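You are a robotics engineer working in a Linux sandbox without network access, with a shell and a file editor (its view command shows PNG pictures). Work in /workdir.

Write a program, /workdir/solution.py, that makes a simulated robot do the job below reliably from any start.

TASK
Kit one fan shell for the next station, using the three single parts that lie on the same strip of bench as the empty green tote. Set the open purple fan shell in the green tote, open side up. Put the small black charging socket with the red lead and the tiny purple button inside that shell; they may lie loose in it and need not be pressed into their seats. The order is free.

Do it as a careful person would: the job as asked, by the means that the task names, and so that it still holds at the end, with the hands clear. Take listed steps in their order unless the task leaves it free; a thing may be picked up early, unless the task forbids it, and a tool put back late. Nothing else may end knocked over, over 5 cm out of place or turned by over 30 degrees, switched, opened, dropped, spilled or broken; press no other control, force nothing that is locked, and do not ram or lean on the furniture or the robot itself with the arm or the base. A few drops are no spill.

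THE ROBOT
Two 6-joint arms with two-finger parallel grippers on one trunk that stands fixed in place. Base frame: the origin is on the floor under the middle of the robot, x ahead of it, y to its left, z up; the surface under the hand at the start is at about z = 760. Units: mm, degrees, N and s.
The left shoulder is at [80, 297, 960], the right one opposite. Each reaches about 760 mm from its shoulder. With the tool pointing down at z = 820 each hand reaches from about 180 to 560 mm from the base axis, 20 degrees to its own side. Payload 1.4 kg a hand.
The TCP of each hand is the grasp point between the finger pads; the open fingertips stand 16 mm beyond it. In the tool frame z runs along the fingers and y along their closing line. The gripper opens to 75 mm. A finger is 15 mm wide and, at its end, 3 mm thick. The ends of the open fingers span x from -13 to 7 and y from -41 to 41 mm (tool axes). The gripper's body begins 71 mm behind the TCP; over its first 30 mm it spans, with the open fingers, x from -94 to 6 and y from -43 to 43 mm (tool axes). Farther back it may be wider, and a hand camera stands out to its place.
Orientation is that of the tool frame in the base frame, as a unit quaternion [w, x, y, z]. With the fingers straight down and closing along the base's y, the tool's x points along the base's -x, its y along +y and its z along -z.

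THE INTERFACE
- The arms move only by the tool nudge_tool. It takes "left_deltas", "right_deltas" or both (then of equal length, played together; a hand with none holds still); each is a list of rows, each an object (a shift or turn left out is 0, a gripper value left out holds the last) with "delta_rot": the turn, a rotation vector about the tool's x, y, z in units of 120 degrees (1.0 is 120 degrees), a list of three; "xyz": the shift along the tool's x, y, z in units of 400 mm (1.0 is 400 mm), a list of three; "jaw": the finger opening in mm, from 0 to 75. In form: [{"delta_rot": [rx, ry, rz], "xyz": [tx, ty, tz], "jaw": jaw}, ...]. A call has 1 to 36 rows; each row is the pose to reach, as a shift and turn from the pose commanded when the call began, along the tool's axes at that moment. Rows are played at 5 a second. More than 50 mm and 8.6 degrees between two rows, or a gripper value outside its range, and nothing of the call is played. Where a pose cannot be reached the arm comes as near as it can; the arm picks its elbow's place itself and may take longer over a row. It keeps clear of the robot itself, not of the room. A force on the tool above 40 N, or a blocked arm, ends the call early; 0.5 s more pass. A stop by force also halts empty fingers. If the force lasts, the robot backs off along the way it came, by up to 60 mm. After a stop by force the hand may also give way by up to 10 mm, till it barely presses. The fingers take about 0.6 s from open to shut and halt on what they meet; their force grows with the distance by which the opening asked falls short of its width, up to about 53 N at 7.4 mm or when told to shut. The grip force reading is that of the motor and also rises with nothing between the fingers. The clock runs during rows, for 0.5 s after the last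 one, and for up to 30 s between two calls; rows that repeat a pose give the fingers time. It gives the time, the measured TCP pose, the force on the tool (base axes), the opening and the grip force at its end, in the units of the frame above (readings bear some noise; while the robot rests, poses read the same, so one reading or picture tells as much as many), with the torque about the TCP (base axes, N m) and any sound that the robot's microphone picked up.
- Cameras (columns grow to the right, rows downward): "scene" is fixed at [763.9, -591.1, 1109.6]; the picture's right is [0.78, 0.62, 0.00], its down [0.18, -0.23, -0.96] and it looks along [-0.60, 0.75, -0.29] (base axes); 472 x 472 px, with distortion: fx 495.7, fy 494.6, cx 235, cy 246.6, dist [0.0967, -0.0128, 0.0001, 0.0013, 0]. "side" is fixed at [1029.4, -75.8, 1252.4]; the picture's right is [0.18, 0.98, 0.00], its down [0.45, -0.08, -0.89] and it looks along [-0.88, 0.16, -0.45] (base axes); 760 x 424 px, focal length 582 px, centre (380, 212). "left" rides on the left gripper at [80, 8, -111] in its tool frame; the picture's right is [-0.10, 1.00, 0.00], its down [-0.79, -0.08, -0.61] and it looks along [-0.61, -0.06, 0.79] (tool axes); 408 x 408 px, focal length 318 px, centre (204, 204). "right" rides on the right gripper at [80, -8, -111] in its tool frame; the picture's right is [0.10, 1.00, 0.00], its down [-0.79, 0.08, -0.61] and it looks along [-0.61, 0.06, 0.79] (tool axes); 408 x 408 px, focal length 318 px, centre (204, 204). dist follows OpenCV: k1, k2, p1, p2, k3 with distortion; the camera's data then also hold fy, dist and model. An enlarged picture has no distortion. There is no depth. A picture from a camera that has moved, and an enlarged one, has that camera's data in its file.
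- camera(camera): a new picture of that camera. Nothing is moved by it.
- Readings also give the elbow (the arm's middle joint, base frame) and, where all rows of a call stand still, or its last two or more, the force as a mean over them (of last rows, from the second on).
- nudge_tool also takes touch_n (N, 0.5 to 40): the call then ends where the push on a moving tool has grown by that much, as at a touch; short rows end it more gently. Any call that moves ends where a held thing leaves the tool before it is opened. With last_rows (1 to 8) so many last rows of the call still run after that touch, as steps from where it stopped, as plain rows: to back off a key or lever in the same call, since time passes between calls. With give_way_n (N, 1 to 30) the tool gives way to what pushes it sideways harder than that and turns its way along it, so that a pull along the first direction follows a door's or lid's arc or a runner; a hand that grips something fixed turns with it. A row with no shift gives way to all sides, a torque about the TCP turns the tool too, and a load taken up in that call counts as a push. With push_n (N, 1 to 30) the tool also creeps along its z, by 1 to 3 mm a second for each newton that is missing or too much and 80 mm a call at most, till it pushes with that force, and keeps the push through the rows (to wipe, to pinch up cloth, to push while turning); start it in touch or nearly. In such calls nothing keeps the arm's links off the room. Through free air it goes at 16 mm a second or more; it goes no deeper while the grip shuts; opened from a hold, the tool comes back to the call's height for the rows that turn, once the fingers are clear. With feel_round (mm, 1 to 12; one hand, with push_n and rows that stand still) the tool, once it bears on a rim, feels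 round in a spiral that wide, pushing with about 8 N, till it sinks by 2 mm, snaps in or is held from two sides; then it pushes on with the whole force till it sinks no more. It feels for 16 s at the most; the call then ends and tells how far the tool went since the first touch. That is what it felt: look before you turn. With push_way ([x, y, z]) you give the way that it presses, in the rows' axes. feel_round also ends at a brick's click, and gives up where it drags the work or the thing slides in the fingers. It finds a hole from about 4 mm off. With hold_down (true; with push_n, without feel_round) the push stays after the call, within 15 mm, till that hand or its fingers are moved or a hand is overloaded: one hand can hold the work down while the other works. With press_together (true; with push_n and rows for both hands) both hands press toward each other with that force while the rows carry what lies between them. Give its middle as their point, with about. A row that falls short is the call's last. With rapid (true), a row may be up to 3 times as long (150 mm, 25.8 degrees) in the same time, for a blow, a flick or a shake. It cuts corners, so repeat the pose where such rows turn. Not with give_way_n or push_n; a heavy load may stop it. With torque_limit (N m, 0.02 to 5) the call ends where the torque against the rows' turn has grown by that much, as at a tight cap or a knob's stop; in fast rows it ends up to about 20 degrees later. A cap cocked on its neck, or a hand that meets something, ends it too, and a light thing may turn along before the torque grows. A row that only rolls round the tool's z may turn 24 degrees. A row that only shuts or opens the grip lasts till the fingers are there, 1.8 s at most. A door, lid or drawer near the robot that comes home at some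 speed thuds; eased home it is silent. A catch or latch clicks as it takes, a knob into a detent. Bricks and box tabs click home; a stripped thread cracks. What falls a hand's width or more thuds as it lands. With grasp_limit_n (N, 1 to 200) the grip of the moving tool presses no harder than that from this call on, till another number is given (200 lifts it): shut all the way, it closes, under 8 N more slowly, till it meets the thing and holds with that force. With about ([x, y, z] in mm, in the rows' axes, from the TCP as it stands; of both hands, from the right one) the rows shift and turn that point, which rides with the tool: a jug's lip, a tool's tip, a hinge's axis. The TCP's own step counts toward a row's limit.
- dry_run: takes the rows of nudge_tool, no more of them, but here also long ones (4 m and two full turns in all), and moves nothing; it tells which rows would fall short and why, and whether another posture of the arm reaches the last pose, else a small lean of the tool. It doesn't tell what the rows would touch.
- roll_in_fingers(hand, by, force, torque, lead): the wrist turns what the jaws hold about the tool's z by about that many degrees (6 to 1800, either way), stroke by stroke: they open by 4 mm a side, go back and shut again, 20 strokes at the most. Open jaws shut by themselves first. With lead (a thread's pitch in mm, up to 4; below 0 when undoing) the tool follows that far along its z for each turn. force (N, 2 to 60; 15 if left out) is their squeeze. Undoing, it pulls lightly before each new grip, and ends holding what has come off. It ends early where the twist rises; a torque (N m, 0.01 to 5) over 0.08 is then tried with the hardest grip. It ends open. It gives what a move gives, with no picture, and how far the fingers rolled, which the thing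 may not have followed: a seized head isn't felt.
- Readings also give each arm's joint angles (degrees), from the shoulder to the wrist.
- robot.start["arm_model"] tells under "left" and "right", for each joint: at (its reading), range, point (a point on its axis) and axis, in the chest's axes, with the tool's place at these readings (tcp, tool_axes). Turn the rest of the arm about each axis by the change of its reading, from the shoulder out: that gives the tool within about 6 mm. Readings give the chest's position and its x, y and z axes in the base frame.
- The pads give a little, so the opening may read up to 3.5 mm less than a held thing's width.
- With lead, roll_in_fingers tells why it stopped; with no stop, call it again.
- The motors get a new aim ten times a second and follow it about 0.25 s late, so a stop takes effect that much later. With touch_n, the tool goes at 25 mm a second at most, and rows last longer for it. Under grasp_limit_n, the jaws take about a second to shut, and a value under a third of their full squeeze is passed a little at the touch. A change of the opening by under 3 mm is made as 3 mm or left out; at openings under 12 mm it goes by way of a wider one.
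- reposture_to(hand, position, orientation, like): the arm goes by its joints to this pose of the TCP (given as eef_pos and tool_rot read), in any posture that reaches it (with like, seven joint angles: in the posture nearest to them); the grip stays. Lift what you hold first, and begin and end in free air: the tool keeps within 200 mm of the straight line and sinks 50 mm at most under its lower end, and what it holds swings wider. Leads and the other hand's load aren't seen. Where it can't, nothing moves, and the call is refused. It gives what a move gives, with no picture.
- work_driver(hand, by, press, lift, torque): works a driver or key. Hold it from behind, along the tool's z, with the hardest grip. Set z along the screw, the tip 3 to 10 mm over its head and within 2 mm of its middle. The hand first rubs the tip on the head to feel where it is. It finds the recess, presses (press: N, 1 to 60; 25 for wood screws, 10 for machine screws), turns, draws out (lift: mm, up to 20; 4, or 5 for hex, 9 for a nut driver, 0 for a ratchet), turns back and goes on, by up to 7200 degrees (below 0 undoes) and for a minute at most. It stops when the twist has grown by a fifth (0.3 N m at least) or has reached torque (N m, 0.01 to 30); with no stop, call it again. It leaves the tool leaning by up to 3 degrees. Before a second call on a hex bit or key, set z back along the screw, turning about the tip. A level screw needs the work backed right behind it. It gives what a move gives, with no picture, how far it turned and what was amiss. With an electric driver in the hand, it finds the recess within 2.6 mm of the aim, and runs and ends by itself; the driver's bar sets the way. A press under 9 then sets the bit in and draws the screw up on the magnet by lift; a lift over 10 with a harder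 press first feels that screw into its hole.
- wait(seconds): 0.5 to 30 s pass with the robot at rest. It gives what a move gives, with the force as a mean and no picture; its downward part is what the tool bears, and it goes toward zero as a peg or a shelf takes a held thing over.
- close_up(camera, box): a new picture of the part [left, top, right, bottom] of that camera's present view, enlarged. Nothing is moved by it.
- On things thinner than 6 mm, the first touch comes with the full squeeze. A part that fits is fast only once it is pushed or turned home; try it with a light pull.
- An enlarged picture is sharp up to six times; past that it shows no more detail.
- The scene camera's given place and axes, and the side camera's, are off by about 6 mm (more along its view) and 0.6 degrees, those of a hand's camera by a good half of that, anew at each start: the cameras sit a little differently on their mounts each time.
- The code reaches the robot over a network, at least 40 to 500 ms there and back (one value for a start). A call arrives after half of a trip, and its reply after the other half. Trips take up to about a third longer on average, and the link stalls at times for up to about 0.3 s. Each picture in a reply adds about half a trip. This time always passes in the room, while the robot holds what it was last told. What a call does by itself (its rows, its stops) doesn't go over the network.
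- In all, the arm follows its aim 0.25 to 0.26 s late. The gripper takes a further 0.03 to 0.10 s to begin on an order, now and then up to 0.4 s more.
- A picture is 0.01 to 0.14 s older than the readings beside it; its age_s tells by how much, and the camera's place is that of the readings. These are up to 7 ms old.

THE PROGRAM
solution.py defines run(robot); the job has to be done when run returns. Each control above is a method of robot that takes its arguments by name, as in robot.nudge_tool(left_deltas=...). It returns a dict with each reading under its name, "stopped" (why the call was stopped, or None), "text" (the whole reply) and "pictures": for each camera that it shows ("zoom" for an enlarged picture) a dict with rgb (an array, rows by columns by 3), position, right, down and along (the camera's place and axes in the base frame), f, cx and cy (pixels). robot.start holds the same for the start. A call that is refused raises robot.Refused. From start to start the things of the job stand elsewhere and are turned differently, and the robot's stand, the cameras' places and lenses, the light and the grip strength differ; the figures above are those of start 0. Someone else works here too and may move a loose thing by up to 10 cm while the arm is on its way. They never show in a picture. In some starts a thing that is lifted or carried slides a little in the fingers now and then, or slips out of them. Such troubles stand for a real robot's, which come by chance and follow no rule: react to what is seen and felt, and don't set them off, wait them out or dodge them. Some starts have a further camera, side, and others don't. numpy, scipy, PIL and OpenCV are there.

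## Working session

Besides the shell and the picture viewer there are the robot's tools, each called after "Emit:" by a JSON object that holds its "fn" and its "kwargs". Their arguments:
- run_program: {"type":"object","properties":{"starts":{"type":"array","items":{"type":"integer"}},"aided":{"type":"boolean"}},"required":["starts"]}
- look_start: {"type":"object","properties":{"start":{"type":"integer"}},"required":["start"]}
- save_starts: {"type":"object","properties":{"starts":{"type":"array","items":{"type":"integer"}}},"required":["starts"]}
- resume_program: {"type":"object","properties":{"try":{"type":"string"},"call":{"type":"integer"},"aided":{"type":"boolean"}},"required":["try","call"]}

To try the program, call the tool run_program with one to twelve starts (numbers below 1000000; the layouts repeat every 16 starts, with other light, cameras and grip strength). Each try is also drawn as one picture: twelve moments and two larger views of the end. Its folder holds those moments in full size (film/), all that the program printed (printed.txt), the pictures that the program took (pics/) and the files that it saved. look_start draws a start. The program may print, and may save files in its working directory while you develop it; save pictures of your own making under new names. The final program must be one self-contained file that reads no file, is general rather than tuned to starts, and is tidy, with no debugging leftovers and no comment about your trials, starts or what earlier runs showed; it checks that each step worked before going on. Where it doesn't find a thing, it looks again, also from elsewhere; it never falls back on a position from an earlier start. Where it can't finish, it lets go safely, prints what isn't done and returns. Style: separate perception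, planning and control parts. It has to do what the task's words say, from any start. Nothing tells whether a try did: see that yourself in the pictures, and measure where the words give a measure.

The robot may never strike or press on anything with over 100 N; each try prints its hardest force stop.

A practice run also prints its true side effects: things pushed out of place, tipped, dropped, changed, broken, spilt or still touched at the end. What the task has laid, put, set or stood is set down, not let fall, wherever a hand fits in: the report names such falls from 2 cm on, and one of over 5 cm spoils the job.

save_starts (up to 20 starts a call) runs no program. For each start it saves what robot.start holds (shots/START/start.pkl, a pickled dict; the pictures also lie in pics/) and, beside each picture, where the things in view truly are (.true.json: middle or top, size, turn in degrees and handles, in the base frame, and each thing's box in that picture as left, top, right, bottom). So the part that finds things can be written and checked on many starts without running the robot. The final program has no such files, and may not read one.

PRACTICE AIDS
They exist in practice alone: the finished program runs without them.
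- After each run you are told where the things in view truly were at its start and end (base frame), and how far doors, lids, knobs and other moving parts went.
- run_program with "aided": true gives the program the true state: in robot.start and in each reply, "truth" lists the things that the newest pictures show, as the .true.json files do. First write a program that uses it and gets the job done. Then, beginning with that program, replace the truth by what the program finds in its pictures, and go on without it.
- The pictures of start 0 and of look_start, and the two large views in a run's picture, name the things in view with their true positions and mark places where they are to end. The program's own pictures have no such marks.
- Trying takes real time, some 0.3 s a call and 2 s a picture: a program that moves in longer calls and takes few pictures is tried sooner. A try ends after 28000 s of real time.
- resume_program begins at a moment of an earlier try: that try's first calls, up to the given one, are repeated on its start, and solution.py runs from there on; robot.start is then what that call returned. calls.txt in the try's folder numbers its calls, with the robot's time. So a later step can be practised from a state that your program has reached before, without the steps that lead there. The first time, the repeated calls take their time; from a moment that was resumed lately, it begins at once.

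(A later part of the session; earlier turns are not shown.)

```bash
cd /workdir && cat src/p5_job.py
```

```text
# ======================================================================================================
# The job
# ======================================================================================================

HOLDERS = {SHELL: TOTE, BUTTON: SHELL, SOCKET: SHELL}  # what each part goes into
FAR, NEAR = 330.0, 235.0  # the camera's distance for searching and for measuring
CLOSE_UPS = {SHELL: ((0, 0, 14), 75), BUTTON: ((0, 0, 3), 30), SOCKET: ((20, 0, 3), 48)}  # middle and radius
CALIBRATION_VIEWS = [(0, 0, 100), (-80, -60, 0), (0, 0, -100), (80, -60, 0)]  # heading; aim beyond, beside the tote
SEARCH_SPOTS = [np.array([430.0, y, BENCH_Z]) for y in (0, 210, -210, 420, -420)]
MOST_SETBACKS = 14


class Kitting:
    """The steps of the job, and what is known about the things."""

    def __init__(self, robot):
        self.arms = [Arm(robot, side) for side in ("left", "right")]
        self.arm = min(self.arms, key=lambda arm: abs(arm.tool[1, 3]))
        self.poses = {}  # where each thing was seen last
        self.searched = []
        self.tried_grips = []
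        self.load = None  # the part in the hand, and the tool's pose where it was gripped
        self.handled = set()
        self.kitted = {}  # the parts in their places, each with its pose in its holder's frame
        self.inspected = True
        for fit in sorted(filter(None, (find_tote(arm.start_view) for arm in self.arms)), key=lambda fit: fit.shown):
            self.poses[TOTE] = fit.pose

    @property
    def missing(self):
        return [name for name in HOLDERS if name not in self.kitted]

    @property
    def travel_height(self):
        return TRAVEL_Z + (HANDLING[self.load[0]].hang if self.load else 0)

    def arms_for(self, point):
        return sorted(self.arms,
                      key=lambda arm: np.linalg.norm(point - arm.kinematics.points[0]) - 40 * (arm is self.arm))

    def use(self, arm):
        self.arms[1 - self.arms.index(arm)].park()
        self.arm = arm
        if not arm.calibrated:
            self.calibrate()

    # ---- finding things

    def look_at(self, point, distance, heading):
        tool = viewpoint(self.arm.kinematics, point, distance, heading, self.travel_height)
        if tool is None:
            raise Setback(f"the {self.arm.side} hand can't look at {np.round(point)}")
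        self.arm.travel(tool, self.travel_height)
        return self.arm.look()

    def middle_of(self, name):
        return carry(self.poses[name], [CLOSE_UPS[name][0]])[0]

    def close_up(self, name):
        return self.arm.look_closely(self.middle_of(name), CLOSE_UPS[name][1])

    def spot(self, name, view):
        """Notes a thing's pose if the picture shows it, and gives the fit."""
        fit = find(view, name, self.poses.get(TOTE))
        if fit:
            self.poses[name] = fit.pose
        return fit

    def spot_new_parts(self, view):
        for name in HOLDERS:
            if name not in self.poses:
                self.spot(name, view)

    def calibrate(self):
        """Calibrates the arm on pictures of the tote."""
        self.search(TOTE)
        kinematics, middle = self.arm.kinematics, place_of(self.poses[TOTE])
        aim = flat_pose(*middle, kinematics.bearing(middle))
        views = [self.look_at(place_of(aim @ shift(x, y)), FAR + 20, heading) for heading, x, y in CALIBRATION_VIEWS]
        fits = {view: fit for view in views if (fit := find_tote(view))}
        if len(fits) < 3:
            raise Setback("too few pictures show the tote")
        calibrate_camera(kinematics, views)
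        self.poses[TOTE] = calibrate_joints(kinematics, list(fits), list(fits.values()))
        if any(track_tote(view, self.poses[TOTE]) is None for view in fits):
            raise Setback("the tote didn't stand still for its pictures")
        self.arm.calibrated = True
        for view in fits:
            self.spot_new_parts(view)

    def lookouts(self, name):
        """Where to look for a thing, and from which heading: at its last place, then all along the strip."""
        def order(spot):
            return (any(np.linalg.norm(spot - earlier) < 130 for earlier in self.searched),
                    abs(spot[1]), self.arms_for(spot)[0] is not self.arm)

        last_place = [place_of(self.poses[name])] if name in self.poses else []
        for spots in (last_place, sorted(SEARCH_SPOTS, key=order)):
            yield from itertools.product((0, 70, -70), spots)

    def search(self, name):
        for heading, spot in self.lookouts(name):
            if name != TOTE and not self.load:
                self.use(self.arms_for(spot)[0])
            if viewpoint(self.arm.kinematics, spot, FAR, heading, self.travel_height) is None:
                continue
            view = self.look_at(spot, FAR, heading)
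            self.searched.append(spot)
            found = self.spot(name, view)
            if self.arm.calibrated:
                self.spot_new_parts(view)
            if found:
                return
        raise Setback(f"the {name} is nowhere to be seen")

    def follow_tote(self, view):
        """Measures the tote again. If it has been moved, it is sought anew and the step at hand ends."""
        old = self.poses[TOTE]
        pose = track_tote(view, old)
        if pose is not None:
            self.poses[TOTE] = pose
            return
        for _ in range(2):  # the second look is aimed at its new place
            self.search(TOTE)
        new = min((self.poses[TOTE] @ turn(z=flip) for flip in (0, 180)), key=lambda pose: difference(pose, old)[1])
        if np.all(np.less(difference(new, old), (15, 6))):
            self.arm.travel(view.tool, self.travel_height)
            return
        if SHELL in self.kitted:
            self.poses[SHELL] = new @ inverse(old) @ self.poses[SHELL]
        raise Setback("the tote has been moved")

    def follow(self, name):
        """Measures a part again in a close-up. If it has been moved, the step at hand ends."""
        pose = track(self.close_up(name), name, self.poses[name], self.poses[TOTE])
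        if pose is None:
            raise Setback(f"the {name} isn't where it was")
        self.poses[name] = pose

    def examine(self, name, heading):
        """Looks at a part from near by. Gives the whole picture, a close-up and the part's fit in that."""
        view = self.look_at(self.middle_of(name), NEAR, heading)
        self.follow_tote(view)
        self.spot(name, view)
        close_up = self.close_up(name)
        return view, close_up, self.spot(name, close_up)

    def measure(self, name):
        """Measures a part from where it shows best, and seeks it if it isn't there."""
        fits = []
        for heading in (0, 0, 50, -50):
            fit = self.examine(name, heading)[2]
            fits = fits + [fit] if fit else []
            if not fit:
                self.search(name)
            elif fit.shown > 0.85:
                break
        if not fits:
            raise Setback(f"the {name} couldn't be measured")
        self.poses[name] = max(fits, key=lambda fit: fit.shown).pose

    def inspect(self):
        """Looks into the tote and brings the list of kitted parts up to date.

        A small part that was let go inside the shell counts as kitted unless a picture shows it outside.
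        """
        seen = {}
        for heading in (0, 60, -60):
            view, close_up, shell = self.examine(SHELL, heading)
            if shell and lies_open_in(shell, self.poses[TOTE]):
                seen[SHELL] = inverse(self.poses[TOTE]) @ shell.pose
                for name in self.handled - seen.keys():
                    fit = find_in_or_near(view, close_up, name, self.poses[TOTE], shell.pose)
                    if fit:
                        self.poses[name], seen[name] = fit.pose, inverse(shell.pose) @ fit.pose
            if seen.keys() >= self.kitted.keys():
                break
        self.kitted = {name: pose for name, pose in (self.kitted | seen).items() if SHELL in seen and (
            name == SHELL or lies_within(place_of(pose), np.eye(4), SHELL_SIZE))}
        self.inspected = True

    # ---- moving a part

    def obstacles_for(self, name):
        return [(self.poses[TOTE], TOTE_WALLS), (self.poses[SHELL], SHELL_WALLS)][:1 if name == SHELL else 2]

    def goals_for(self, name):
        """A part's possible poses in its holder's frame, and their costs."""
        if name == SHELL:
            return places_in_tote(self.poses[TOTE], [arm.kinematics for arm in self.arms])
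        return places_in_shell(name, self.poses[name], [pose for other, pose in self.kitted.items() if other != SHELL])

    def plan_grip(self, name):
        """The nearest arm that can move a part to its place, and its grip."""
        (goals, goal_costs), obstacles = self.goals_for(name), self.obstacles_for(name)
        goals = self.poses[HOLDERS[name]] @ goals
        for arm in self.arms_for(place_of(self.poses[name])):
            grips, costs = ranked_grips(arm.kinematics, name, self.poses[name], obstacles, self.tried_grips)
            grip = choose_grip(arm.kinematics, name, grips, costs, goals, goal_costs, obstacles)
            if grip is not None:
                return arm, grip
        raise Setback(f"no hand can grip the {name}")

    def prepare(self, name):
        """Measures a part with the arm that is to move it, and gives the grip."""
        if name not in self.poses:
            self.search(name)
        arm = self.arms_for(place_of(self.poses[name]))[0]
        for _ in range(3):
            self.use(arm)
            self.measure(name)
            arm, grip = self.plan_grip(name)
            if arm is self.arm:
                return grip
        raise Setback(f"the arm that can grip the {name} doesn't see it")

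    def holds(self, name):
        return 0.35 * HANDLING[name].width < self.arm.jaw < HANDLING[name].width + 5

    def check_hold(self, name):
        if not self.holds(name):
            raise Setback(f"the {name} has left the fingers")

    def pick(self, name, grip):
        """Grips a part, and measures it again at each stop on the way down."""
        arm, handling = self.arm, HANDLING[name]
        held = grip_tools(grip, handling.opening)[0]

        def over(height):
            return shift(z=height) @ upright(self.poses[name]) @ held

        arm.travel(over(0), TRAVEL_Z)
        self.follow_tote(arm.look())
        self.tried_grips.append(over(0))
        self.follow(name)
        arm.move(over(STRAIGHT_LIFT), 4)
        self.follow(name)
        arm.set_jaw(handling.opening)
        if name == SHELL:
            arm.move(over(SHELL_SIZE[2] + 8 - grip[1]), 2)
            arm.lower(over(0))
            self.follow(name)
        else:
            for height in (13, 8, 8):
                arm.move(over(height), 2)
                arm.kinematics.base_error[2] -= arm.touch_down(over(0))
                with suppress(Setback):  # the hand's shadow may hide it now
                    self.follow(name)
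                if np.all(np.abs(arm.miss(over(0)) @ arm.tool[:3, :2]) < (2, 3.5)):
                    break
        self.load = name, arm.tool
        arm.set_jaw(0)
        if not self.holds(name):
            self.release(handling.opening)
            raise Setback(f"the fingers missed the {name}")
        self.handled.add(name)
        self.inspected = SHELL not in self.kitted

    def put(self, name, grip):
        """Carries the held part to its holder, lowers it till it rests and lets it go."""
        arm, holder = self.arm, HOLDERS[name]
        (goals, costs), obstacles = self.goals_for(name), self.obstacles_for(name)
        choice = choose_set_down(arm.kinematics, name, grip, self.poses[holder] @ goals, costs, obstacles)
        if choice is None:
            raise Setback(f"the hand can't reach into the {holder}")
        goal, held = goals[choice[0]], choice[1]

        def over(height):
            return shift(z=height) @ self.poses[holder] @ goal @ held

        arm.travel(over(0), self.travel_height)
        self.check_hold(name)
        self.follow_tote(arm.look())
        if holder == SHELL:
            self.follow(SHELL)
        arm.move(over(STRAIGHT_LIFT + 4), 4)
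        if holder == SHELL:
            self.follow(SHELL)
            arm.move(over(STRAIGHT_LIFT - 2), 1.5)
        slide = HANDLING[name].hang - grip[1]
        arm.lower(over(slide + 7))
        if arm.touch_down(over(0)) > slide + 10:
            raise Setback(f"the {name} didn't get down to the {holder}'s floor")
        self.check_hold(name)
        self.poses[name], self.kitted[name], self.inspected = self.poses[holder] @ goal, goal, False
        self.release(arm.jaw + HANDLING[name].release)

    def release(self, opening):
        self.arm.set_jaw(opening)
        self.load = None

    def still_loaded(self):
        """Whether the hand still holds its part. One that has slipped out is expected under the hand."""
        if self.load:
            name = self.load[0]
            self.arm.set_jaw(0)
            if self.arm.jaw < 1.5:
                self.poses[name], self.load = shift(*tip_of(self.arm.tool)[:2], BENCH_Z), None
        return bool(self.load)

    def free_hand(self):
        """Sets what the hand still holds down where it was gripped, then takes the hand up and opens it."""
        arm = self.arm
        if self.still_loaded():
            name, gripped_at = self.load
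            if difference(arm.tool, gripped_at)[0] > 10:
                arm.travel(gripped_at, self.travel_height)
            arm.touch_down(gripped_at)
            self.release(arm.jaw + HANDLING[name].release)
        arm.rise(TRAVEL_Z)
        if arm.jaw < JAW_OPEN - 2:
            arm.set_jaw(JAW_OPEN)

    def transfer(self, name):
        """Takes a part to its place. While it stays in the hand, a set-down that fails is tried again."""
        grip = self.prepare(name)
        self.pick(name, grip)
        for attempt in range(3):
            try:
                if attempt and name != SHELL:
                    self.measure(SHELL)
                self.put(name, grip)
                return
            except Setback as setback:
                if attempt == 2 or not self.still_loaded():
                    raise
                print(f"Setback: {setback}")

    # ---- the whole

    def settle(self):
        """Frees the hand and checks the kit, if anything has been done to it."""
        self.free_hand()
        self.use(self.arm)
        if not self.inspected:
            self.inspect()

    def work(self):
        """Kits the shell first. After three setbacks with one small part, the other has its turn."""
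        setbacks = Counter()
        while setbacks.total() < MOST_SETBACKS:
            name = None
            try:
                self.settle()
                if not self.missing:
                    return
                name = min(self.missing, key=lambda part: -1 if part == SHELL else setbacks[part] // 3)
                self.transfer(name)
                self.settle()
                if name in self.missing:
                    raise Setback(f"the {name} doesn't lie as it should in the {HOLDERS[name]}")
            except (Setback, ValueError, cv2.error) as setback:  # the last two: a picture that can't be fitted
                print(f"Setback: {setback}")
                setbacks[name] += 1

    def withdraw(self):
        for _ in range(3):
            try:
                self.free_hand()
                self.arm.park()
                return
            except Setback as setback:
                print(f"Setback: {setback}")


def run(robot):
    job = Kitting(robot)
    try:
        job.work()
    finally:
        job.withdraw()
        for name in job.missing:
            print(f"Not done: the {name} doesn't lie as it should in the {HOLDERS[name]}.")
        if not job.missing:
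            print("The fan shell is kitted." if job.inspected else "Not done: the last check of the kit.")
```

```bash
cd /workdir && cat src/p1_geometry.py src/p3_planning.py && cat build.py dev/x4.py
```

```text
"""Kit one fan shell: the shell goes into the green tote, the button and the socket into the shell.

Each arm first calibrates itself against the tote and its own fingers. Every part is then found with
the hand camera, measured again on the way down, gripped, set down and checked in a new picture.
Lengths are in mm and angles in degrees; a pose is a 4 x 4 matrix in the base frame.
"""
import copy
import itertools
from collections import Counter
from contextlib import suppress
from dataclasses import dataclass
from functools import cached_property

import cv2
import numpy as np
from scipy import ndimage
from scipy.spatial.transform import Rotation

# ======================================================================================================
# Geometry: poses, the shapes of the things and the arm's kinematics
# ======================================================================================================

TOTE, SHELL, BUTTON, SOCKET = "tote", "fan shell", "button", "charging socket"

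BENCH_Z = 760.0
STRIP_X, STRIP_Y = (170.0, 670.0), (-560.0, 600.0)  # the bench on this side of the conveyor
TOTE_SIZE, TOTE_WALL, TOTE_FLOOR = np.array([229.0, 198.0, 60.0]), 11.0, 3.0
SHELL_SIZE, SHELL_WALL, SHELL_FLOOR = np.array([105.0, 44.5, 27.0]), 1.6, 2.0  # its x runs towards its fork
TIP_Z = 15.0  # the fingertips, along the tool's z
JAW_OPEN = 75.0


def shift(x=0.0, y=0.0, z=0.0):
    pose = np.eye(4)
    pose[:3, 3] = x, y, z
    return pose


def turn(x=0.0, y=0.0, z=0.0):
    """A turn about the origin, by a rotation vector."""
    pose = np.eye(4)
    pose[:3, :3] = cv2.Rodrigues(np.radians([x, y, z]))[0]
    return pose


def flat_pose(x, y, z, yaw):
    return shift(x, y, z) @ turn(z=yaw)


def upright(pose):
    """The level pose with the same place and yaw."""
    return flat_pose(*place_of(pose), yaw_of(pose))


def inverse(pose):
    return np.linalg.inv(pose)


def carry(pose, points):
    """Points of a body in the frame that its pose (or a stack of poses) is given in."""
    return np.asarray(points) @ np.swapaxes(pose[..., :3, :3], -1, -2) + pose[..., None, :3, 3]


def place_of(pose):
    return pose[..., :3, 3]


def tip_of(tool):
    return tool[..., :3, 3] + TIP_Z * tool[..., :3, 2]


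def yaw_of(pose):
    return np.degrees(np.arctan2(pose[..., 1, 0], pose[..., 0, 0]))


def difference(a, b):
    """Distance and angle between two poses."""
    cosine = (np.einsum("...ij,...ij->...", a[..., :3, :3], b[..., :3, :3]) - 1) / 2
    return np.linalg.norm(place_of(a) - place_of(b), axis=-1), np.degrees(np.arccos(np.clip(cosine, -1, 1)))


def slid(pose, x, y, yaw):
    """The pose after sliding and turning on the spot."""
    moved = turn(z=yaw) @ pose
    moved[:3, 3] = place_of(pose) + (x, y, 0.0)
    return moved


def combinations(*choices):
    return np.array(list(itertools.product(*choices)), float)


def rounded_rectangle(length, width, radius, z):
    corners = []
    for quarter, (sx, sy) in enumerate([(1, 1), (-1, 1), (-1, -1), (1, -1)]):
        for angle in np.radians(90 * quarter + np.linspace(0, 90, 5)):
            corners.append((sx * (length / 2 - radius) + radius * np.cos(angle),
                            sy * (width / 2 - radius) + radius * np.sin(angle), z))
    return corners


# A shape is a list of convex pieces, each given by its corners. The origin is the middle of its underside.

def tote_shape():
    length, width, height = TOTE_SIZE
    lip = rounded_rectangle(length, width, 16, height) + rounded_rectangle(length, width, 16, height - 2)
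    body = rounded_rectangle(length - 11, width - 11, 8, height - 2) + rounded_rectangle(length - 12, width - 12, 8, 1)
    return [np.array(lip), np.array(body)]


def shell_shape():
    end, side, height = SHELL_SIZE[0] / 2, SHELL_SIZE[1] / 2, SHELL_SIZE[2]
    plan = [(-end, side - 3), (1 - end, side - 1), (3 - end, side), (32, side)]
    box = [(x, sign * y, z) for x, y in plan for sign in (1, -1) for z in (0, height)]
    radius = height / 2
    profile = [(0, 0), (0, height)] + [(end - radius + radius * np.cos(a), radius + radius * np.sin(a))
                                       for a in np.radians(np.linspace(-90, 90, 9))]
    prongs = [[(x, sign * y, z) for x, z in profile for y in (side - 10, side)] for sign in (1, -1)]
    return [np.array(piece) for piece in [box] + prongs]


def button_shape():
    plan = [(5.5, -4.5), (-5.5, -4.5)] + [(5.5 * np.cos(a), 5.5 * np.sin(a) - 1)
                                          for a in np.radians(np.linspace(0, 180, 7))]
    return [np.array([(x, y, z) for x, y in plan for z in (0, 5)])]


# A finger's sections: height above its tip, from x, to x, inner and outer face (beyond half the opening).
FINGER_SECTIONS = np.array([(0, -5.3, 6, 0.3, 2.7), (27.4, -30, 6.6, 0.7, 7.2), (51, -49, 6.5, 2, 19),
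                            (62, -64, 6.5, 2.5, 25), (71, -96, 6.5, 3, 30), (86, -96, 6.5, 3, 30)])


def finger_section(height, jaw, sign):
    """The corners of a finger's section, in the tool frame."""
    x0, x1, y0, y1 = (np.interp(height, FINGER_SECTIONS[:, 0], column) for column in FINGER_SECTIONS.T[1:])
    return [(x, sign * (jaw / 2 + y), TIP_Z - height) for x, y in [(x0, y0), (x1, y0), (x1, y1), (x0, y1)]]


def finger_shape(jaw):
    return [np.array(finger_section(low, jaw, sign) + finger_section(high, jaw, sign))
            for sign in (1, -1) for low, high in itertools.pairwise(FINGER_SECTIONS[:, 0])]


SHAPES = {TOTE: tote_shape(), SHELL: shell_shape(), BUTTON: button_shape()}
PALM = combinations((-96, 6.5), (-50, 50), (-64, -95))


def walls_of(size, thickness):
    """The four walls of an open box, each as its lowest and its highest corner."""
    x, y, z = size[0] / 2, size[1] / 2, size[2]
    return [[(-x, -y, -50), (x, thickness - y, z)], [(-x, y - thickness, -50), (x, y, z)],
            [(-x, -y, -50), (thickness - x, y, z)], [(x - thickness, -y, -50), (x, y, z)]]


TOTE_WALLS = np.array(walls_of(TOTE_SIZE, TOTE_WALL))
SHELL_WALLS = np.array(walls_of(SHELL_SIZE, SHELL_WALL)[:3] + [
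    [(20, -22, -50), (54, 22, 15)],  # the seats and the fork
    [(10.5, -22, -50), (15.5, -12.5, 17)], [(10.5, 12.5, -50), (15.5, 22, 17)],  # the posts
    [(-52, -22, -50), (-45, -14.5, 27)], [(-52, 14.5, -50), (-45, 22, 27)]])  # the screw bosses


def lies_within(point, pose, size, margin=0.0):
    """Whether a point, seen from above, is inside the outline of an upright thing by that margin."""
    local = carry(inverse(pose), np.atleast_2d(point))
    return bool(np.all(np.abs(local[:, :2]) < size[:2] / 2 - margin))


def floor_at(point, tote):
    """The height of what a loose thing rests on there."""
    return BENCH_Z + TOTE_FLOOR * (tote is not None and lies_within(point, tote, TOTE_SIZE, TOTE_WALL / 2))


class Kinematics:
    """One arm's chain of joints, and what its readings are off by."""

    JOINTS = [0, 1, 3, 4, 5, 6]
    LEAST_ELBOW_BEND = 40.0  # in a straighter arm the joints' friction reads as a force that stops it

    def __init__(self, start, side):
        self.side, model = side, start["arm_model"][side]
        origin, axes = np.array(start["chest position"]), np.array(start["chest axes"])
        self.home = np.array(model["at"])[self.JOINTS]
        self.lowest, self.highest = np.array(model["range"])[self.JOINTS].T
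        self.lowest[2] = self.LEAST_ELBOW_BEND
        self.points = np.array(model["point"])[self.JOINTS] @ axes + origin
        self.axes = np.array(model["axis"])[self.JOINTS] @ axes
        self.axes /= np.linalg.norm(self.axes, axis=1, keepdims=True)
        self.crosses = np.array([np.cross(np.eye(3), axis) for axis in self.axes])
        self.home_tool = shift(*(np.array(model["tcp"]) @ axes + origin))
        self.home_tool[:3, :3] = Rotation.from_matrix((np.array(model["tool_axes"]) @ axes).T).as_matrix()
        self.joint_error = np.zeros(6)
        self.base_error = np.zeros(3)
        self.camera_error = np.zeros(3)

    def chain(self, joints):
        """The tool's pose and the Jacobian (per degree), for one set of joint angles or a stack."""
        angles = np.radians(joints - self.home)[..., None, None]
        steps = np.zeros(angles.shape[:-2] + (4, 4))
        turns = np.eye(3) + np.sin(angles) * self.crosses + (1 - np.cos(angles)) * (self.crosses @ self.crosses)
        steps[..., :3, :3] = turns
        steps[..., :3, 3] = self.points - np.einsum("...jab,jb->...ja", turns, self.points)
        steps[..., 3, 3] = 1
        for joint in range(1, 6):
            steps[..., joint, :, :] = steps[..., joint - 1, :, :] @ steps[..., joint, :, :]
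        tool = steps[..., 5, :, :] @ self.home_tool
        axes = np.einsum("...jab,jb->...ja", steps[..., :3, :3], self.axes)
        points = np.einsum("...jab,jb->...ja", steps[..., :3, :3], self.points) + place_of(steps)
        sweep = np.radians(np.cross(axes, place_of(tool)[..., None, :] - points))
        return tool, np.swapaxes(np.concatenate([sweep, axes], axis=-1), -1, -2)

    def read_tool(self, joints):
        return self.chain(joints)[0]

    def true_tool(self, joints):
        return shift(*self.base_error) @ self.read_tool(joints + self.joint_error)

    def bearing(self, point):
        """The direction from the arm's first axis to a point."""
        away = point - self.points[0]
        return np.degrees(np.arctan2(away[..., 1], away[..., 0]))

    def solve(self, tools, seed=None):
        """Joint readings at which the tool truly has these poses, and whether each pose is reached."""
        goal = shift(*-self.base_error) @ tools
        if seed is None:
            bearing, home_bearing = self.bearing(place_of(goal)), self.bearing(self.points[3])
            joints = np.zeros(bearing.shape + (6,)) + (0, 35, 75, 65, 90, 0)
            joints[..., 0] = self.home[0] + self.axes[0, 2] * (bearing - home_bearing)
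            roll = (yaw_of(goal) - bearing) % 360 - 180
            joints[..., 5] = np.sign(self.axes[5, 2]) * roll
        else:
            joints = np.zeros(goal.shape[:-2] + (6,)) + seed
        for _ in range(11):
            reached = np.clip(joints, self.lowest + 2, self.highest - 2)
            tool, step = self.step_towards(goal, reached + self.joint_error)
            joints = reached + step / np.maximum(1, np.abs(step).max(axis=-1, keepdims=True) / 30)
        distance, angle = difference(tool, goal)
        return reached, (distance < 0.5) & (angle < 0.5)

    def step_towards(self, goal, joints):
        """The tool's pose at these joint angles, and the change of them that leads towards a goal."""
        tool, jacobian = self.chain(joints)
        twist = np.degrees(np.cross(tool[..., :3, :3], goal[..., :3, :3], axis=-2).sum(axis=-1) / 2)
        miss = np.concatenate([place_of(goal) - place_of(tool), twist], axis=-1)[..., None]
        transposed = np.swapaxes(jacobian, -1, -2)
        return tool, np.linalg.solve(transposed @ jacobian + 1e-3 * np.eye(6), transposed @ miss)[..., 0]

    def joints_in(self, reading):
        """The joint angles of a reading, made finer by its tool pose."""
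        joints = np.array(reading[f"{self.side}_joint angles"])[self.JOINTS]
        tool = shift(*reading[f"{self.side}_eef_pos"])
        tool[:3, :3] = Rotation.from_quat(np.roll(reading[f"{self.side}_tool_rot"], -1)).as_matrix()
        return joints + self.step_towards(tool, joints)[1]
# ======================================================================================================
# Planning
# ======================================================================================================

TRAVEL_Z = BENCH_Z + TOTE_SIZE[2] + 22  # the hand and its load cross the bench above this
STRAIGHT_LIFT = 35.0  # this last stretch over a part is gone without a turn
PINCH = np.array([-0.5, 0.0, TIP_Z - 3])  # where the fingers take hold, in the tool frame
CAMERA = np.array([80.0, 0.0, -111.0])
LEANS, SKEWS = range(-30, 36, 5), (-12, -8, -4, 0, 4, 8, 12)


@dataclass(frozen=True)
class Handling:
    """How a part may be gripped."""
    width: float  # between the fingers
    opening: float  # on the way down
    release: float  # by how much the fingers open to let it go
    hang: float  # how far it may reach below the fingertips, once it has slid
    heights: tuple  # of the fingertips over its underside
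    places: tuple  # along its x
    yaws: tuple  # of the hand; at 0 the fingers close along the part's y
    tilts: tuple  # at which it may be set down


HANDLING = {SHELL: Handling(44, 57, 12, 22, (7, 13), (-17, -5, 7), (0, 180), (0,)),
            BUTTON: Handling(10, 26, 6, 3, (0,), (0,), tuple(range(0, 360, 30)), (-20, -10, 0, 10, 20)),
            SOCKET: Handling(12, 27, 6, 4, (0,), (1.5,), (0, 180), (-15, -5, 0, 5, 15, 25))}


def pointing(angles, point):
    """Tool poses that have this point of the tool at the origin, for rows of yaw, lean and skew.

    A lean turns the hand about the fingers' closing line, a skew tilts that line.
    """
    yaw, lean, skew = np.atleast_2d(angles).T
    tools = np.tile(np.eye(4), (len(yaw), 1, 1))
    tools[:, :3, :3] = Rotation.from_euler("ZXY", np.column_stack([yaw, skew, 180 - lean]), degrees=True).as_matrix()
    return tools @ shift(*-point)


def lowest_tip(tools, jaw):
    return carry(tools, finger_section(0, jaw, 1) + finger_section(0, jaw, -1))[..., 2].min(axis=-1)


def grip_tools(grips, jaw):
    """The tool's poses in a part's frame. A grip is a row of place, height, yaw, lean and skew."""
    grips = np.atleast_2d(grips)
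    tools = pointing(grips[:, 2:], PINCH)
    tools[:, 0, 3] += grips[:, 0]
    tools[:, 2, 3] += grips[:, 1] - lowest_tip(tools, jaw)
    return tools


def hand_points(jaw):
    """Points round the camera, between the fingertips and all over the fingers' outside, in the tool frame."""
    points = [CAMERA + combinations((-25, 0, 25), (-32, 0, 32), (14,)),
              combinations((-4, 4), np.arange(-jaw / 2, jaw / 2, 2.5), (TIP_Z,))]
    for height, sign in itertools.product([*range(0, 28, 3), *range(28, 87, 6)], (1, -1)):
        corners = finger_section(height, jaw, sign)
        points += [corners[:2], np.linspace(*corners[2:], 2 + height // 14)]
    return np.vstack(points)


def clearance(poses, points, obstacles):
    """For each pose of a body, how near its points come to the obstacles: pairs of a pose and its boxes."""
    least = np.full(len(poses), 99.0)
    for pose, boxes in obstacles:
        local = np.moveaxis(carry(inverse(pose) @ poses, points), -1, 0).astype(np.float32, order="C")
        for low, high in boxes.astype(np.float32)[..., None, None]:
            beyond = np.maximum(np.maximum(low - local, local - high), 0)
            least = np.minimum(least, np.sqrt((beyond ** 2).sum(axis=0).min(axis=1)))
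    return least


def work_costs(kinematics, tools, jaw, obstacles):
    """How ill each tool pose suits: near a wall, near the wrist's stop, with no view. Infinite if impossible."""
    costs = np.full(tools.shape[:-2], np.inf)
    joints, possible = kinematics.solve(tools)
    bearing = np.radians(kinematics.bearing(place_of(tools[possible])))
    farther = shift(z=STRAIGHT_LIFT) @ tools[possible]
    farther[:, :2, 3] += 8 * np.column_stack([np.cos(bearing), np.sin(bearing)])
    possible[possible] = kinematics.solve(farther, joints[possible])[1]
    room = clearance(tools[possible], hand_points(jaw), obstacles)
    sight = clearance(tools[possible], np.linspace(PINCH, CAMERA, 30)[3:], obstacles[:1])
    spare_roll = np.minimum(joints - kinematics.lowest, kinematics.highest - joints)[possible][:, 5]
    costs[possible] = np.where(room > 0.5, 0, np.inf) + sum(
        weight * np.maximum(0, 1 - value / wanted) ** 2
        for weight, value, wanted in [(20, room, 10), (14, sight, 10), (10, spare_roll, 20)])
    return costs


def tilt_costs(grips):
    return (grips[:, 3] / 18) ** 2 + (grips[:, 4] / 5) ** 2


def cheapest(costs):
    """The index of the least cost, or None where all are infinite."""
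    return np.unravel_index(np.argmin(costs), costs.shape) if np.isfinite(costs).any() else None


def ranked_grips(kinematics, name, pose, obstacles, tried):
    """The possible grips on a part and their costs, the best first; those like ones already tried come later."""
    handling = HANDLING[name]
    grips = combinations(handling.places, handling.heights, handling.yaws, LEANS, SKEWS)
    tools = upright(pose) @ grip_tools(grips, handling.opening)
    costs = work_costs(kinematics, tools, handling.opening, obstacles) + tilt_costs(grips)
    costs += np.sin(np.radians(2 * grips[:, 2])) ** 2 + np.abs(grips[:, 0] - np.mean(handling.places)) / 10
    costs += grips[:, 1] / 3
    for tool in tried:
        distance, angle = difference(tools, tool)
        costs += 4 * np.exp(-(distance / 10) ** 2 - (angle / 15) ** 2)
    order = np.argsort(costs)[:np.isfinite(costs).sum()]
    return grips[order], costs[order]


def places_in_shell(name, pose, contents):
    """Poses for a small part in the shell's frame, and their costs; contents are the poses of what is in it."""
    if name == SOCKET:  # its lead, which curves to one side, is to lie along the floor as well
        aside = 6 * np.linalg.det(pose)
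        rows = np.vstack([combinations(range(-36, -21, 2), (aside,)), combinations((0, 2, 4, 6), (180 + aside,))])
        costs = np.where(rows[:, 0] < 0, ((rows[:, 0] + 32) / 6) ** 2, 4.0)
    else:
        rows = combinations(range(-34, 11, 4), range(0, 360, 30))
        costs = np.abs(rows[:, 0] + 10) / 4
    poses = np.array([flat_pose(x, 0, SHELL_FLOOR, yaw) for x, yaw in rows])
    for other in contents:
        costs += np.maximum(0, 18 - np.linalg.norm(place_of(poses - other)[:, :2], axis=1))
    return poses, costs


def places_in_tote(tote, all_kinematics):
    """Poses for the shell in the tote's frame; those cost least where both hands can reach into it."""
    poses = np.array([flat_pose(x, y, TOTE_FLOOR, yaw)
                      for x, y, yaw in combinations(range(-60, 61, 20), range(-48, 49, 16), range(0, 180, 15))])
    room = clearance(poses, rounded_rectangle(*SHELL_SIZE[:2], 1, 10), [(np.eye(4), TOTE_WALLS)])
    inside = [lies_within(rounded, np.eye(4), TOTE_SIZE, TOTE_WALL + 12)
              for rounded in carry(poses, rounded_rectangle(*SHELL_SIZE[:2], 1, 0))]
    poses, costs = poses[inside], 8 * np.maximum(0, 1 - room[inside] / 30) ** 2
    grips = combinations((0,), (SHELL_FLOOR,), (0, 180), (0, 10, 20, 30), (0,))
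    tools = (tote @ poses)[:, None] @ grip_tools(grips, 16)
    for kinematics in all_kinematics:
        access = work_costs(kinematics, tools, 16, [(tote, TOTE_WALLS)]) + tilt_costs(grips)
        costs += np.minimum(access.min(axis=1), 30)
    return np.concatenate([poses, poses @ turn(z=180)]), np.tile(costs, 2)


def choose_set_down(kinematics, name, grip, goals, goal_costs, obstacles):
    """For a part held by this grip: the best goal's index, the tool's pose in its frame, and the cost."""
    handling = HANDLING[name]
    grips = combinations(*grip[:3, None], grip[3] + handling.tilts, (-8, -4, 0, 4, 8))
    tools = grip_tools(grips, handling.width)
    costs = work_costs(kinematics, goals[:, None] @ tools, handling.width + 3, obstacles)
    costs += goal_costs[:, None] + tilt_costs(grips) + ((grips[:, 3] - grip[3]) / 7) ** 2
    best = cheapest(costs)
    return best and (best[0], tools[best[1]], costs[best])


def choose_grip(kinematics, name, grips, grip_costs, goals, goal_costs, obstacles):
    """Of the ranked grips, the one that serves best for both picking the part up and setting it down."""
    kinds = np.sort(np.unique(grips[:, 2:4], axis=0, return_index=True)[1])[:20]
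    set_downs = [choose_set_down(kinematics, name, grip, goals, goal_costs, obstacles) for grip in grips[kinds]]
    best = cheapest(grip_costs[kinds] + [set_down[2] if set_down else np.inf for set_down in set_downs])
    return best and grips[kinds[best]]


def viewpoint(kinematics, point, distance, heading, lowest):
    """A tool pose from which the camera sees a point past the fingers, as nearly from above as may be.

    The heading is counted from the arm's own direction to the point; the fingertips stay above lowest.
    """
    sight = np.array([-0.42, 0.0, 0.91])
    rows = combinations(range(-100, 101, 10), range(-25, 46, 7), range(-30, 31, 10), (0, 30, 60))
    tools = shift(*point) @ pointing(rows[:, :3] + (kinematics.bearing(point), 0, 0), CAMERA + distance * sight)
    rays = tools[:, :3, :3] @ sight
    tools[:, :3, 3] -= rows[:, 3:] * rays
    costs = ((rows[:, 0] - heading) / 25) ** 2 + (np.degrees(np.arccos(-0.99 * rays[:, 2])) / 20) ** 2 + rows[:, 3] / 30
    possible = kinematics.solve(tools)[1] & (lowest_tip(tools, JAW_OPEN) > lowest)
    best = cheapest(np.where(possible, costs + (rows[:, 2] / 30) ** 2, np.inf))
    return None if best is None else tools[best]


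def joints_for(kinematics, tool):
    """Joint readings for a tool pose. Where the reach demands it, the hand leans outwards about its tips."""
    hinge = flat_pose(*tip_of(tool), kinematics.bearing(tip_of(tool)))
    tools = np.array([hinge @ turn(y=-lean) @ inverse(hinge) @ tool for lean in range(0, 40, 2)])
    joints, reached = kinematics.solve(tools)
    if reached.any():
        return joints[np.argmax(reached)]
    misses = np.linalg.norm(tip_of(kinematics.true_tool(joints)) - tip_of(tool), axis=1)
    return joints[np.argmax(misses < 2)] if misses.min() < 2 else None


def straight_path(kinematics, start, goal):
    """Joint readings that lead the fingertips along a straight line, in steps that suit one row each."""
    joints = np.linspace(start, goal, 241)
    tools = kinematics.true_tool(joints)
    tips = tip_of(tools)
    tools[:, :3, 3] += np.linspace(tips[0], tips[-1], len(tips)) - tips
    straight, reached = kinematics.solve(tools[1:-1], joints[1:-1])
    if reached.all():
        joints[1:-1] = straight
    tools = kinematics.read_tool(joints)
    distance, angle = difference(tools[1:], tools[:-1])
    effort = np.r_[0, np.cumsum(np.maximum(distance / 32, angle / 6.5) + 1e-6)]
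    marks = np.linspace(0, effort[-1], int(effort[-1]) + 2)
    marks = np.r_[marks[1:-1], marks[-2] + marks[1] * np.array([0.45, 0.75, 0.92, 1])]  # it eases in at the end
    return np.column_stack([np.interp(marks, effort, column) for column in joints.T])
import glob,sys,re
src='\n\n'.join(open(f).read() for f in sorted(glob.glob('/workdir/src/p*.py')))
if len(sys.argv)>1 and sys.argv[1]!='final':
    t=open('/workdir/dev/tail.py').read()
    has=lambda ns:repr(tuple(n for n in ns if f'def {n}(' in src))
    t=t.replace('__SETBACKS__',sys.argv[1]).replace('__BEFORE__',has(('calibrate','search','measure','pick','put','free_hand','prepare','inspect','right_shell','drag_clear')))
    t=t.replace('__AFTER__',has(('find_tote','find_shell','find_button','find_socket','track_tote','find_button_in_shell','find_in_shell','button_in_shell','socket_in_shell','held_shell','open_side_up','track')))
    src+=t
    if len(sys.argv)>2: src+=open(sys.argv[2]).read()
open('/workdir/solution.py','w').write(src);compile(src,'s','exec');print(len(src.splitlines()),'lines')

_rng=np.random.default_rng();_done=set()
def _off(job,names,tag):
    if tag in _done: return
    _done.add(tag);a=_rng.uniform(0,6.28);d=_rng.uniform(30,80);p=job.poses[names[0]];M=slid(p,d*np.cos(a),d*np.sin(a),_rng.uniform(-10,10))@inverse(p)
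    for n in names: job.poses[n]=M@job.poses[n]
    _p('## OFFSET',tag,round(d));print('offset',tag,round(d))
_pk,_pt=Kitting.pick,Kitting.put
def _pick(s,name,grip):
    if name!=SHELL: _off(s,[name],name)
    _pk(s,name,grip)
def _put(s,name,grip):
    _off(s,{SHELL:[TOTE],BUTTON:[TOTE,SHELL],SOCKET:[SHELL]}[name],'holder of '+name)
    _pt(s,name,grip)
Kitting.pick,Kitting.put=_pick,_put
```

```bash
cd /workdir && cat src/p4_control.py dev/t34.py dev/t35.py dev/lib.py dev/ed.py
```

```text
# ======================================================================================================
# Control
# ======================================================================================================

FRICTION_LAG = np.array([0.17, 0.7, 0.4, 0.26, 0.32, 0.24])  # how far each joint stops short of its command
GRIP_FORCE = 20.0
MOST_ROWS = 36


class Setback(Exception):
    """A step that didn't work."""


class Arm:
    """Moves one arm by its calibrated kinematics, and takes its pictures."""

    def __init__(self, robot, side):
        self.robot, self.side, self.reading = robot, side, robot.start
        self.kinematics = Kinematics(robot.start, side)
        self.balance = WhiteBalance()
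        self.balance.add(robot.start["pictures"][side]["rgb"])
        self.slack = np.zeros(6)  # the command less the reading, for each joint
        self.start_view = self.view_of(robot.start["pictures"][side])
        self.calibrated = False

    @property
    def joints(self):
        return self.kinematics.joints_in(self.reading)

    @property
    def tool(self):
        return self.kinematics.true_tool(self.joints)

    @property
    def jaw(self):
        return self.reading[f"{self.side}_grip_width"]

    def view_of(self, picture):
        return View(picture, self.kinematics, self.joints, self.jaw, self.balance.white)

    def look(self):
        picture = self.robot.camera(camera=self.side)["pictures"][self.side]
        self.balance.add(picture["rgb"])
        return self.view_of(picture)

    def look_closely(self, point, radius):
        """An enlarged picture of what lies within that radius of a point."""
        frame = copy.copy(self.start_view)
        frame.joints = self.joints
        frame.refresh()
        half = int(min(max(radius * frame.pixels_per_mm(point), frame.size[0] / 12), frame.size[0] / 2))
        column, row = (int(np.clip(at, half, frame.size[0] - half)) for at in frame.project(point))
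        reply = self.robot.close_up(camera=self.side, box=[column - half, row - half, column + half, row + half])
        return self.view_of(reply["pictures"]["zoom"])

    def play(self, rows, **options):
        try:
            self.reading = self.robot.nudge_tool(**{f"{self.side}_deltas": rows}, **options)
        except self.robot.Refused as refusal:
            raise Setback(f"a move was refused: {refusal}") from None
        if self.reading["stopped"]:
            self.slack = np.zeros(6)
            raise Setback(self.reading["stopped"])

    def set_jaw(self, opening):
        self.play([{"jaw": float(min(opening, JAW_OPEN))}] * 2, grasp_limit_n=GRIP_FORCE)

    def command(self, path):
        """Leads the command through these joint angles. Gives what the joints fall short by, beyond friction."""
        poses = self.kinematics.read_tool(np.array([self.joints + self.slack, *path]))
        self.play([{"xyz": (place_of(pose) / 400).tolist(),
                    "delta_rot": (Rotation.from_matrix(pose[:3, :3]).as_rotvec(degrees=True) / 120).tolist()}
                   for pose in inverse(poses[0]) @ poses[1:]])
        self.slack = np.clip(path[-1] - self.joints, -FRICTION_LAG, FRICTION_LAG)
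        return path[-1] - self.joints - self.slack

    def glide(self, tool):
        """One straight move, with the command led on by what friction holds each joint back."""
        goal = joints_for(self.kinematics, tool)
        if goal is None:
            raise Setback(f"the {self.side} arm can't reach {np.round(tip_of(tool))}")
        path = straight_path(self.kinematics, self.joints, goal)
        slack, commands = self.slack, []
        for joints, earlier in zip(path, [self.joints] * 5 + list(path)):
            wanted = np.where(np.abs(joints - earlier) > 0.1, np.sign(joints - earlier) * FRICTION_LAG, slack)
            slack = slack + np.clip(wanted - slack, -FRICTION_LAG, FRICTION_LAG)
            commands.append(joints + slack)
        return sum(self.command(commands[first:first + MOST_ROWS]) for first in range(0, len(commands), MOST_ROWS))

    def miss(self, tool):
        return tip_of(self.tool) - tip_of(tool)

    def move(self, tool, within=8.0):
        """Moves, and corrects till the fingertips are about that near their place; their height counts less."""
        for _ in range(4):
            self.glide(tool)
            if np.linalg.norm(self.miss(tool) * (1, 1, 0.4)) < within:
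                break

    def lower(self, tool):
        """Moves down among things, where a hand that stays too high has met something."""
        shortfall = self.glide(tool)
        if self.miss(tool)[2] > 10:
            self.slack = self.slack + shortfall
            raise Setback(f"the {self.side} hand met something on its way down")
        if self.miss(tool)[2] > 3:
            self.glide(tool)

    def touch_down(self, tool):
        """Steps down at a pose's place till the hand or its load rests, then takes the weight off it again.

        Gives how far above the pose that is.
        """
        step, stalls, pressed = 3.0, 0, []
        while stalls < (2 if self.miss(tool)[2] < 3 else 3):  # friction alone can hold the arm for a step or two
            height = self.miss(tool)[2]
            if height < -20:
                raise Setback(f"the {self.side} hand felt nothing under it")
            pressed.append(self.glide(shift(z=-step) @ (self.tool if stalls else shift(z=height) @ tool)))
            stalls = stalls + 1 if height - self.miss(tool)[2] < 0.4 * step else 0
        self.slack = self.slack + sum(pressed[-stalls - 1:])
        upwards = np.clip(self.kinematics.chain(self.joints)[1][2] / 2, -1, 1)
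        self.command([self.joints + 0.4 * upwards * FRICTION_LAG] * 2)
        return self.miss(tool)[2]

    def rise(self, height):
        """Takes the fingertips straight up to that height, the first stretch without any turn."""
        if tip_of(self.tool)[2] < BENCH_Z + STRAIGHT_LIFT:
            self.glide(shift(z=STRAIGHT_LIFT) @ self.tool)
        if tip_of(self.tool)[2] < height - 8:
            self.move(shift(z=height - tip_of(self.tool)[2]) @ self.tool)

    def travel(self, tool, height):
        """Goes to a pose, or to above it, with the fingertips never under that height."""
        self.rise(height)
        self.move(shift(z=max(0.0, height - tip_of(tool)[2])) @ tool)

    def park(self):
        place = shift(250, 420 * np.sign(self.kinematics.points[0, 1]), BENCH_Z + 200) @ turn(y=180)
        if difference(self.tool, place)[0] > 40:
            self.travel(place, TRAVEL_Z)
from lib import *
import re
from multiprocessing import Pool
def feats(view,tote):
    f=fit_resting(view, TOTE, tote, (12, 4), view.before_tote, (5, 5, 1.5))
    image,contrast=thing_image(view,TOTE)
    scale = view.pixels_per_mm(place_of(tote) + (0, 0, TOTE_SIZE[2]))
    ed,looked=trace_outline(view.hulls(SHAPES[TOTE],f.pose),image,view.before_tote,5*scale,contrast)
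    expected = view.silhouette(SHAPES[TOTE], tote)
    lacking = ~grown(~expected, 14 * scale) & (view.tint[0] > -0.04) & ~view.before_tote
    stray = ndimage.binary_propagation(expected, mask=view.light_green) & ~grown(expected, 14 * scale)
    middle = flat_pose(*place_of(tote)[:2], BENCH_Z + TOTE_SIZE[2] / 2, 0)
    a=[view.from_above(~grown(~mask, 3), middle, (260, 260), 5).sum() * 25 for mask in (lacking, stray)]
    return [f.match,f.shown,difference(f.pose,tote)[0],looked,len(ed),*a]
def one(r):
    rng=np.random.default_rng(int(r.split('_')[1]));out=[]
    ns=set(map(int,re.findall(r'track_tote v(\d+)',open(runlog(r)[0]+'/out.txt').read())))
    for e in entries(r)[:60]:
        if e['n'] not in ns or subject(e)[0]=='calibrate': continue
        v=mkview(r,e);t=e['poses'][TOTE];ctx=next((f'{a} {b[:3]}' for a,b in e['stack'] if a in('put','pick','examine')),'?')
        a=rng.uniform(0,6.28,3);d=rng.uniform(30,100,3)
        out.append((v.tag,ctx,feats(v,t),[feats(v,slid(t,x*np.cos(y),x*np.sin(y),rng.uniform(-10,10))) for x,y in zip(d,a)] if ctx[:3]=='put' else []))
    return out
if __name__=='__main__':
    cv2.setNumThreads(1)
    with Pool(2) as p: R=sum(p.map(one,allruns(12,13,15,16,20,26)),[])
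    pickle.dump(R,open('/tmp/t34.pkl','wb'))
import pickle,numpy as np
np.set_printoptions(suppress=True,precision=2,linewidth=200)
R=pickle.load(open('/tmp/t34.pkl','rb'))
ok=lambda f:f[0]>.85 and f[1]>.1 and f[2]<15
rules={'old':lambda f:not ok(f) and max(f[5:])>900,
'a300':lambda f:not ok(f) and max(f[5:])>300,
'miss10':lambda f:not ok(f) and (f[3]-f[4]>10 or f[2]>15),
'miss15':lambda f:not ok(f) and (f[3]-f[4]>15 or f[2]>15),
'miss10+lack':lambda f:not ok(f) and (f[3]-f[4]>10 or f[2]>15 or f[5]>300),
'notok,shown':lambda f:not ok(f) and f[1]>.1,
'm.6,shown':lambda f:f[1]>.1 and (f[0]<.6 or f[2]>15),
'm.6,shown,lack':lambda f:f[1]>.1 and (f[0]<.6 or f[2]>15) or f[5]>300,
'm.6,shown,areas':lambda f:not ok(f) and (f[1]>.1 and (f[0]<.6 or f[2]>15) or max(f[5:])>300)}
for n,r in rules.items():
    fp=[x for x in R if r(x[2])]
    print(n,'false alarms',len(fp),'of',len(R),'missed',{c:f"{sum(not r(f) for x in R if x[1]==c for f in x[3])}/{sum(len(x[3]) for x in R if x[1]==c)}" for c in('put fan','put but','put cha')})
for x in [x for x in R if rules['notok,shown'](x[2])][:14]: print(x[0],x[1],np.array(x[2]))
import sys,glob
sys.path.insert(0,'/workdir/dev')
from util import *
for _f in sorted(glob.glob('/workdir/src/p*.py')): exec(compile(open(_f).read(),_f,'exec'))
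def white_of(rgb): b=WhiteBalance();b.add(rgb);return b.white
def start_view(i,s):
    S=pickle.load(open(f'/workdir/shots/{i}/start.pkl','rb'));K=Kinematics(S,s);p=S['pictures'][s]
    T={}
    for f in glob.glob(f'/workdir/shots/{i}/pics/*.true.json'):
        import json
        T.update({t['name']:t for t in json.load(open(f))['things']})
    return View(p,K,K.home,75,white_of(p['rgb'])),T
def draw(v,im,shape,pose,col=(255,0,0)):
    for h in v.hulls(shape,pose): poly(im,np.clip(h,-2000,2000),col)
def masks(v):
    im=np.clip(v.balanced,0,255).astype(np.uint8).copy();im[v.green]=(0,200,0);im[v.purple]=(255,0,255);im[v.red]=(255,0,0);im[v.hand]=im[v.hand]//2+np.array([0,0,90],np.uint8);return im

import functools,os,time
@functools.lru_cache(200)
def runlog(r):
    d=glob.glob(f'/workdir/runs/{int(r.split("_")[0]):03d}_start{r.split("_")[1]}')[0]
    return (d,)+pickle.load(open(d+'/log.pkl','rb'))
@functools.lru_cache(200)
def entries(r):
    es=[e for e in runlog(r)[2] if e['kind']=='view' and e['n']>0]
    if int(r.split('_')[0])<=8:
        for a,b in zip(es,es[1:]):
            if b['pic']['f']>330 and not any(x[0]=='follow' for x in b['stack']): b['stack']=a['stack'] if any(x[0]=='measure' for x in a['stack']) else [('follow',SHELL)]
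    return es
def mkview(r,e):
    if isinstance(e,int): e=[x for x in entries(r) if x['n']==e][0]
    d,st,_=runlog(r);K=Kinematics(st,e['side']);K.joint_error,K.base_error,K.camera_error=e['err']
    f=sorted((x for x in glob.glob(f"{d}/pics/*.png") if '/000_' not in x),key=lambda x:int(x.split('/')[-1].split('_')[0]))[[x['n'] for x in entries(r)].index(e['n'])]
    v=View(dict(e['pic'],rgb=cv2.imread(f)[:,:,::-1].copy()),K,e['joints'],e['jaw'],e['white']);v.e=e;v.zoom='zoom' in f;v.tag=f"{r}:{e['n']}";return v
def V(tag): r,n=tag.split(':');return mkview(r,int(n))
def allruns(*ns): return [f"{n}_{d.split('start')[-1]}" for n in ns for d in sorted(glob.glob(f'/workdir/runs/{int(n):03d}_start*')) if os.path.exists(d+'/log.pkl')]
TN={TOTE:'passed tote',SHELL:SHELL,BUTTON:'small button',SOCKET:SOCKET}
def true_pose(e,name):
    t=e['truth'].get(TN[name])
    return None if t is None or t[1] is None else flat_pose(*t[0][:2],t[0][2]-{TOTE:30,SHELL:14,BUTTON:2.5,SOCKET:4}[name],t[1])
def drawthing(v,im,name,pose,col):
    if name==SOCKET:
        poly(im,v.project(carry(pose,[(6,6,4),(6,-6,4),(-6,-6,4),(-6,6,4)])),col);poly(im,v.project(carry(pose,PATTERNS[SOCKET].strokes[2][2])),col,False)
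    else: draw(v,im,SHAPES[name],pose,col)
def subject(e):
    st=dict((a,b) for a,b in reversed(e['stack']) if a in('follow','measure','search','calibrate','inspect'))
    for k in('calibrate','follow','search','measure'):
        if k in st: return k,st[k]
    return ('inspect',SHELL) if 'inspect' in st else ('hover',None)
def select(runs,name,kinds=('follow','measure')):
    for r in runs:
        for e in entries(r):
            k,n=subject(e)
            if k in kinds and n==name: yield r,e
def iszoom(e): return e['pic']['f']>330 or abs(e['pic']['cx']-204)>1
if os.path.exists('/workdir/view/a.png'): os.remove('/workdir/view/a.png')
def edit(p,*pairs):
    s=open(p).read()
    for a,b in pairs:
        if isinstance(a,tuple):
            i=s.index(a[0]);j=s.index(a[1],i) if a[1] else len(s);s=s[:i]+b+s[j:]
        else:
            assert a in s,a
            s=s.replace(a,b)
    open(p,'w').write(s)
```

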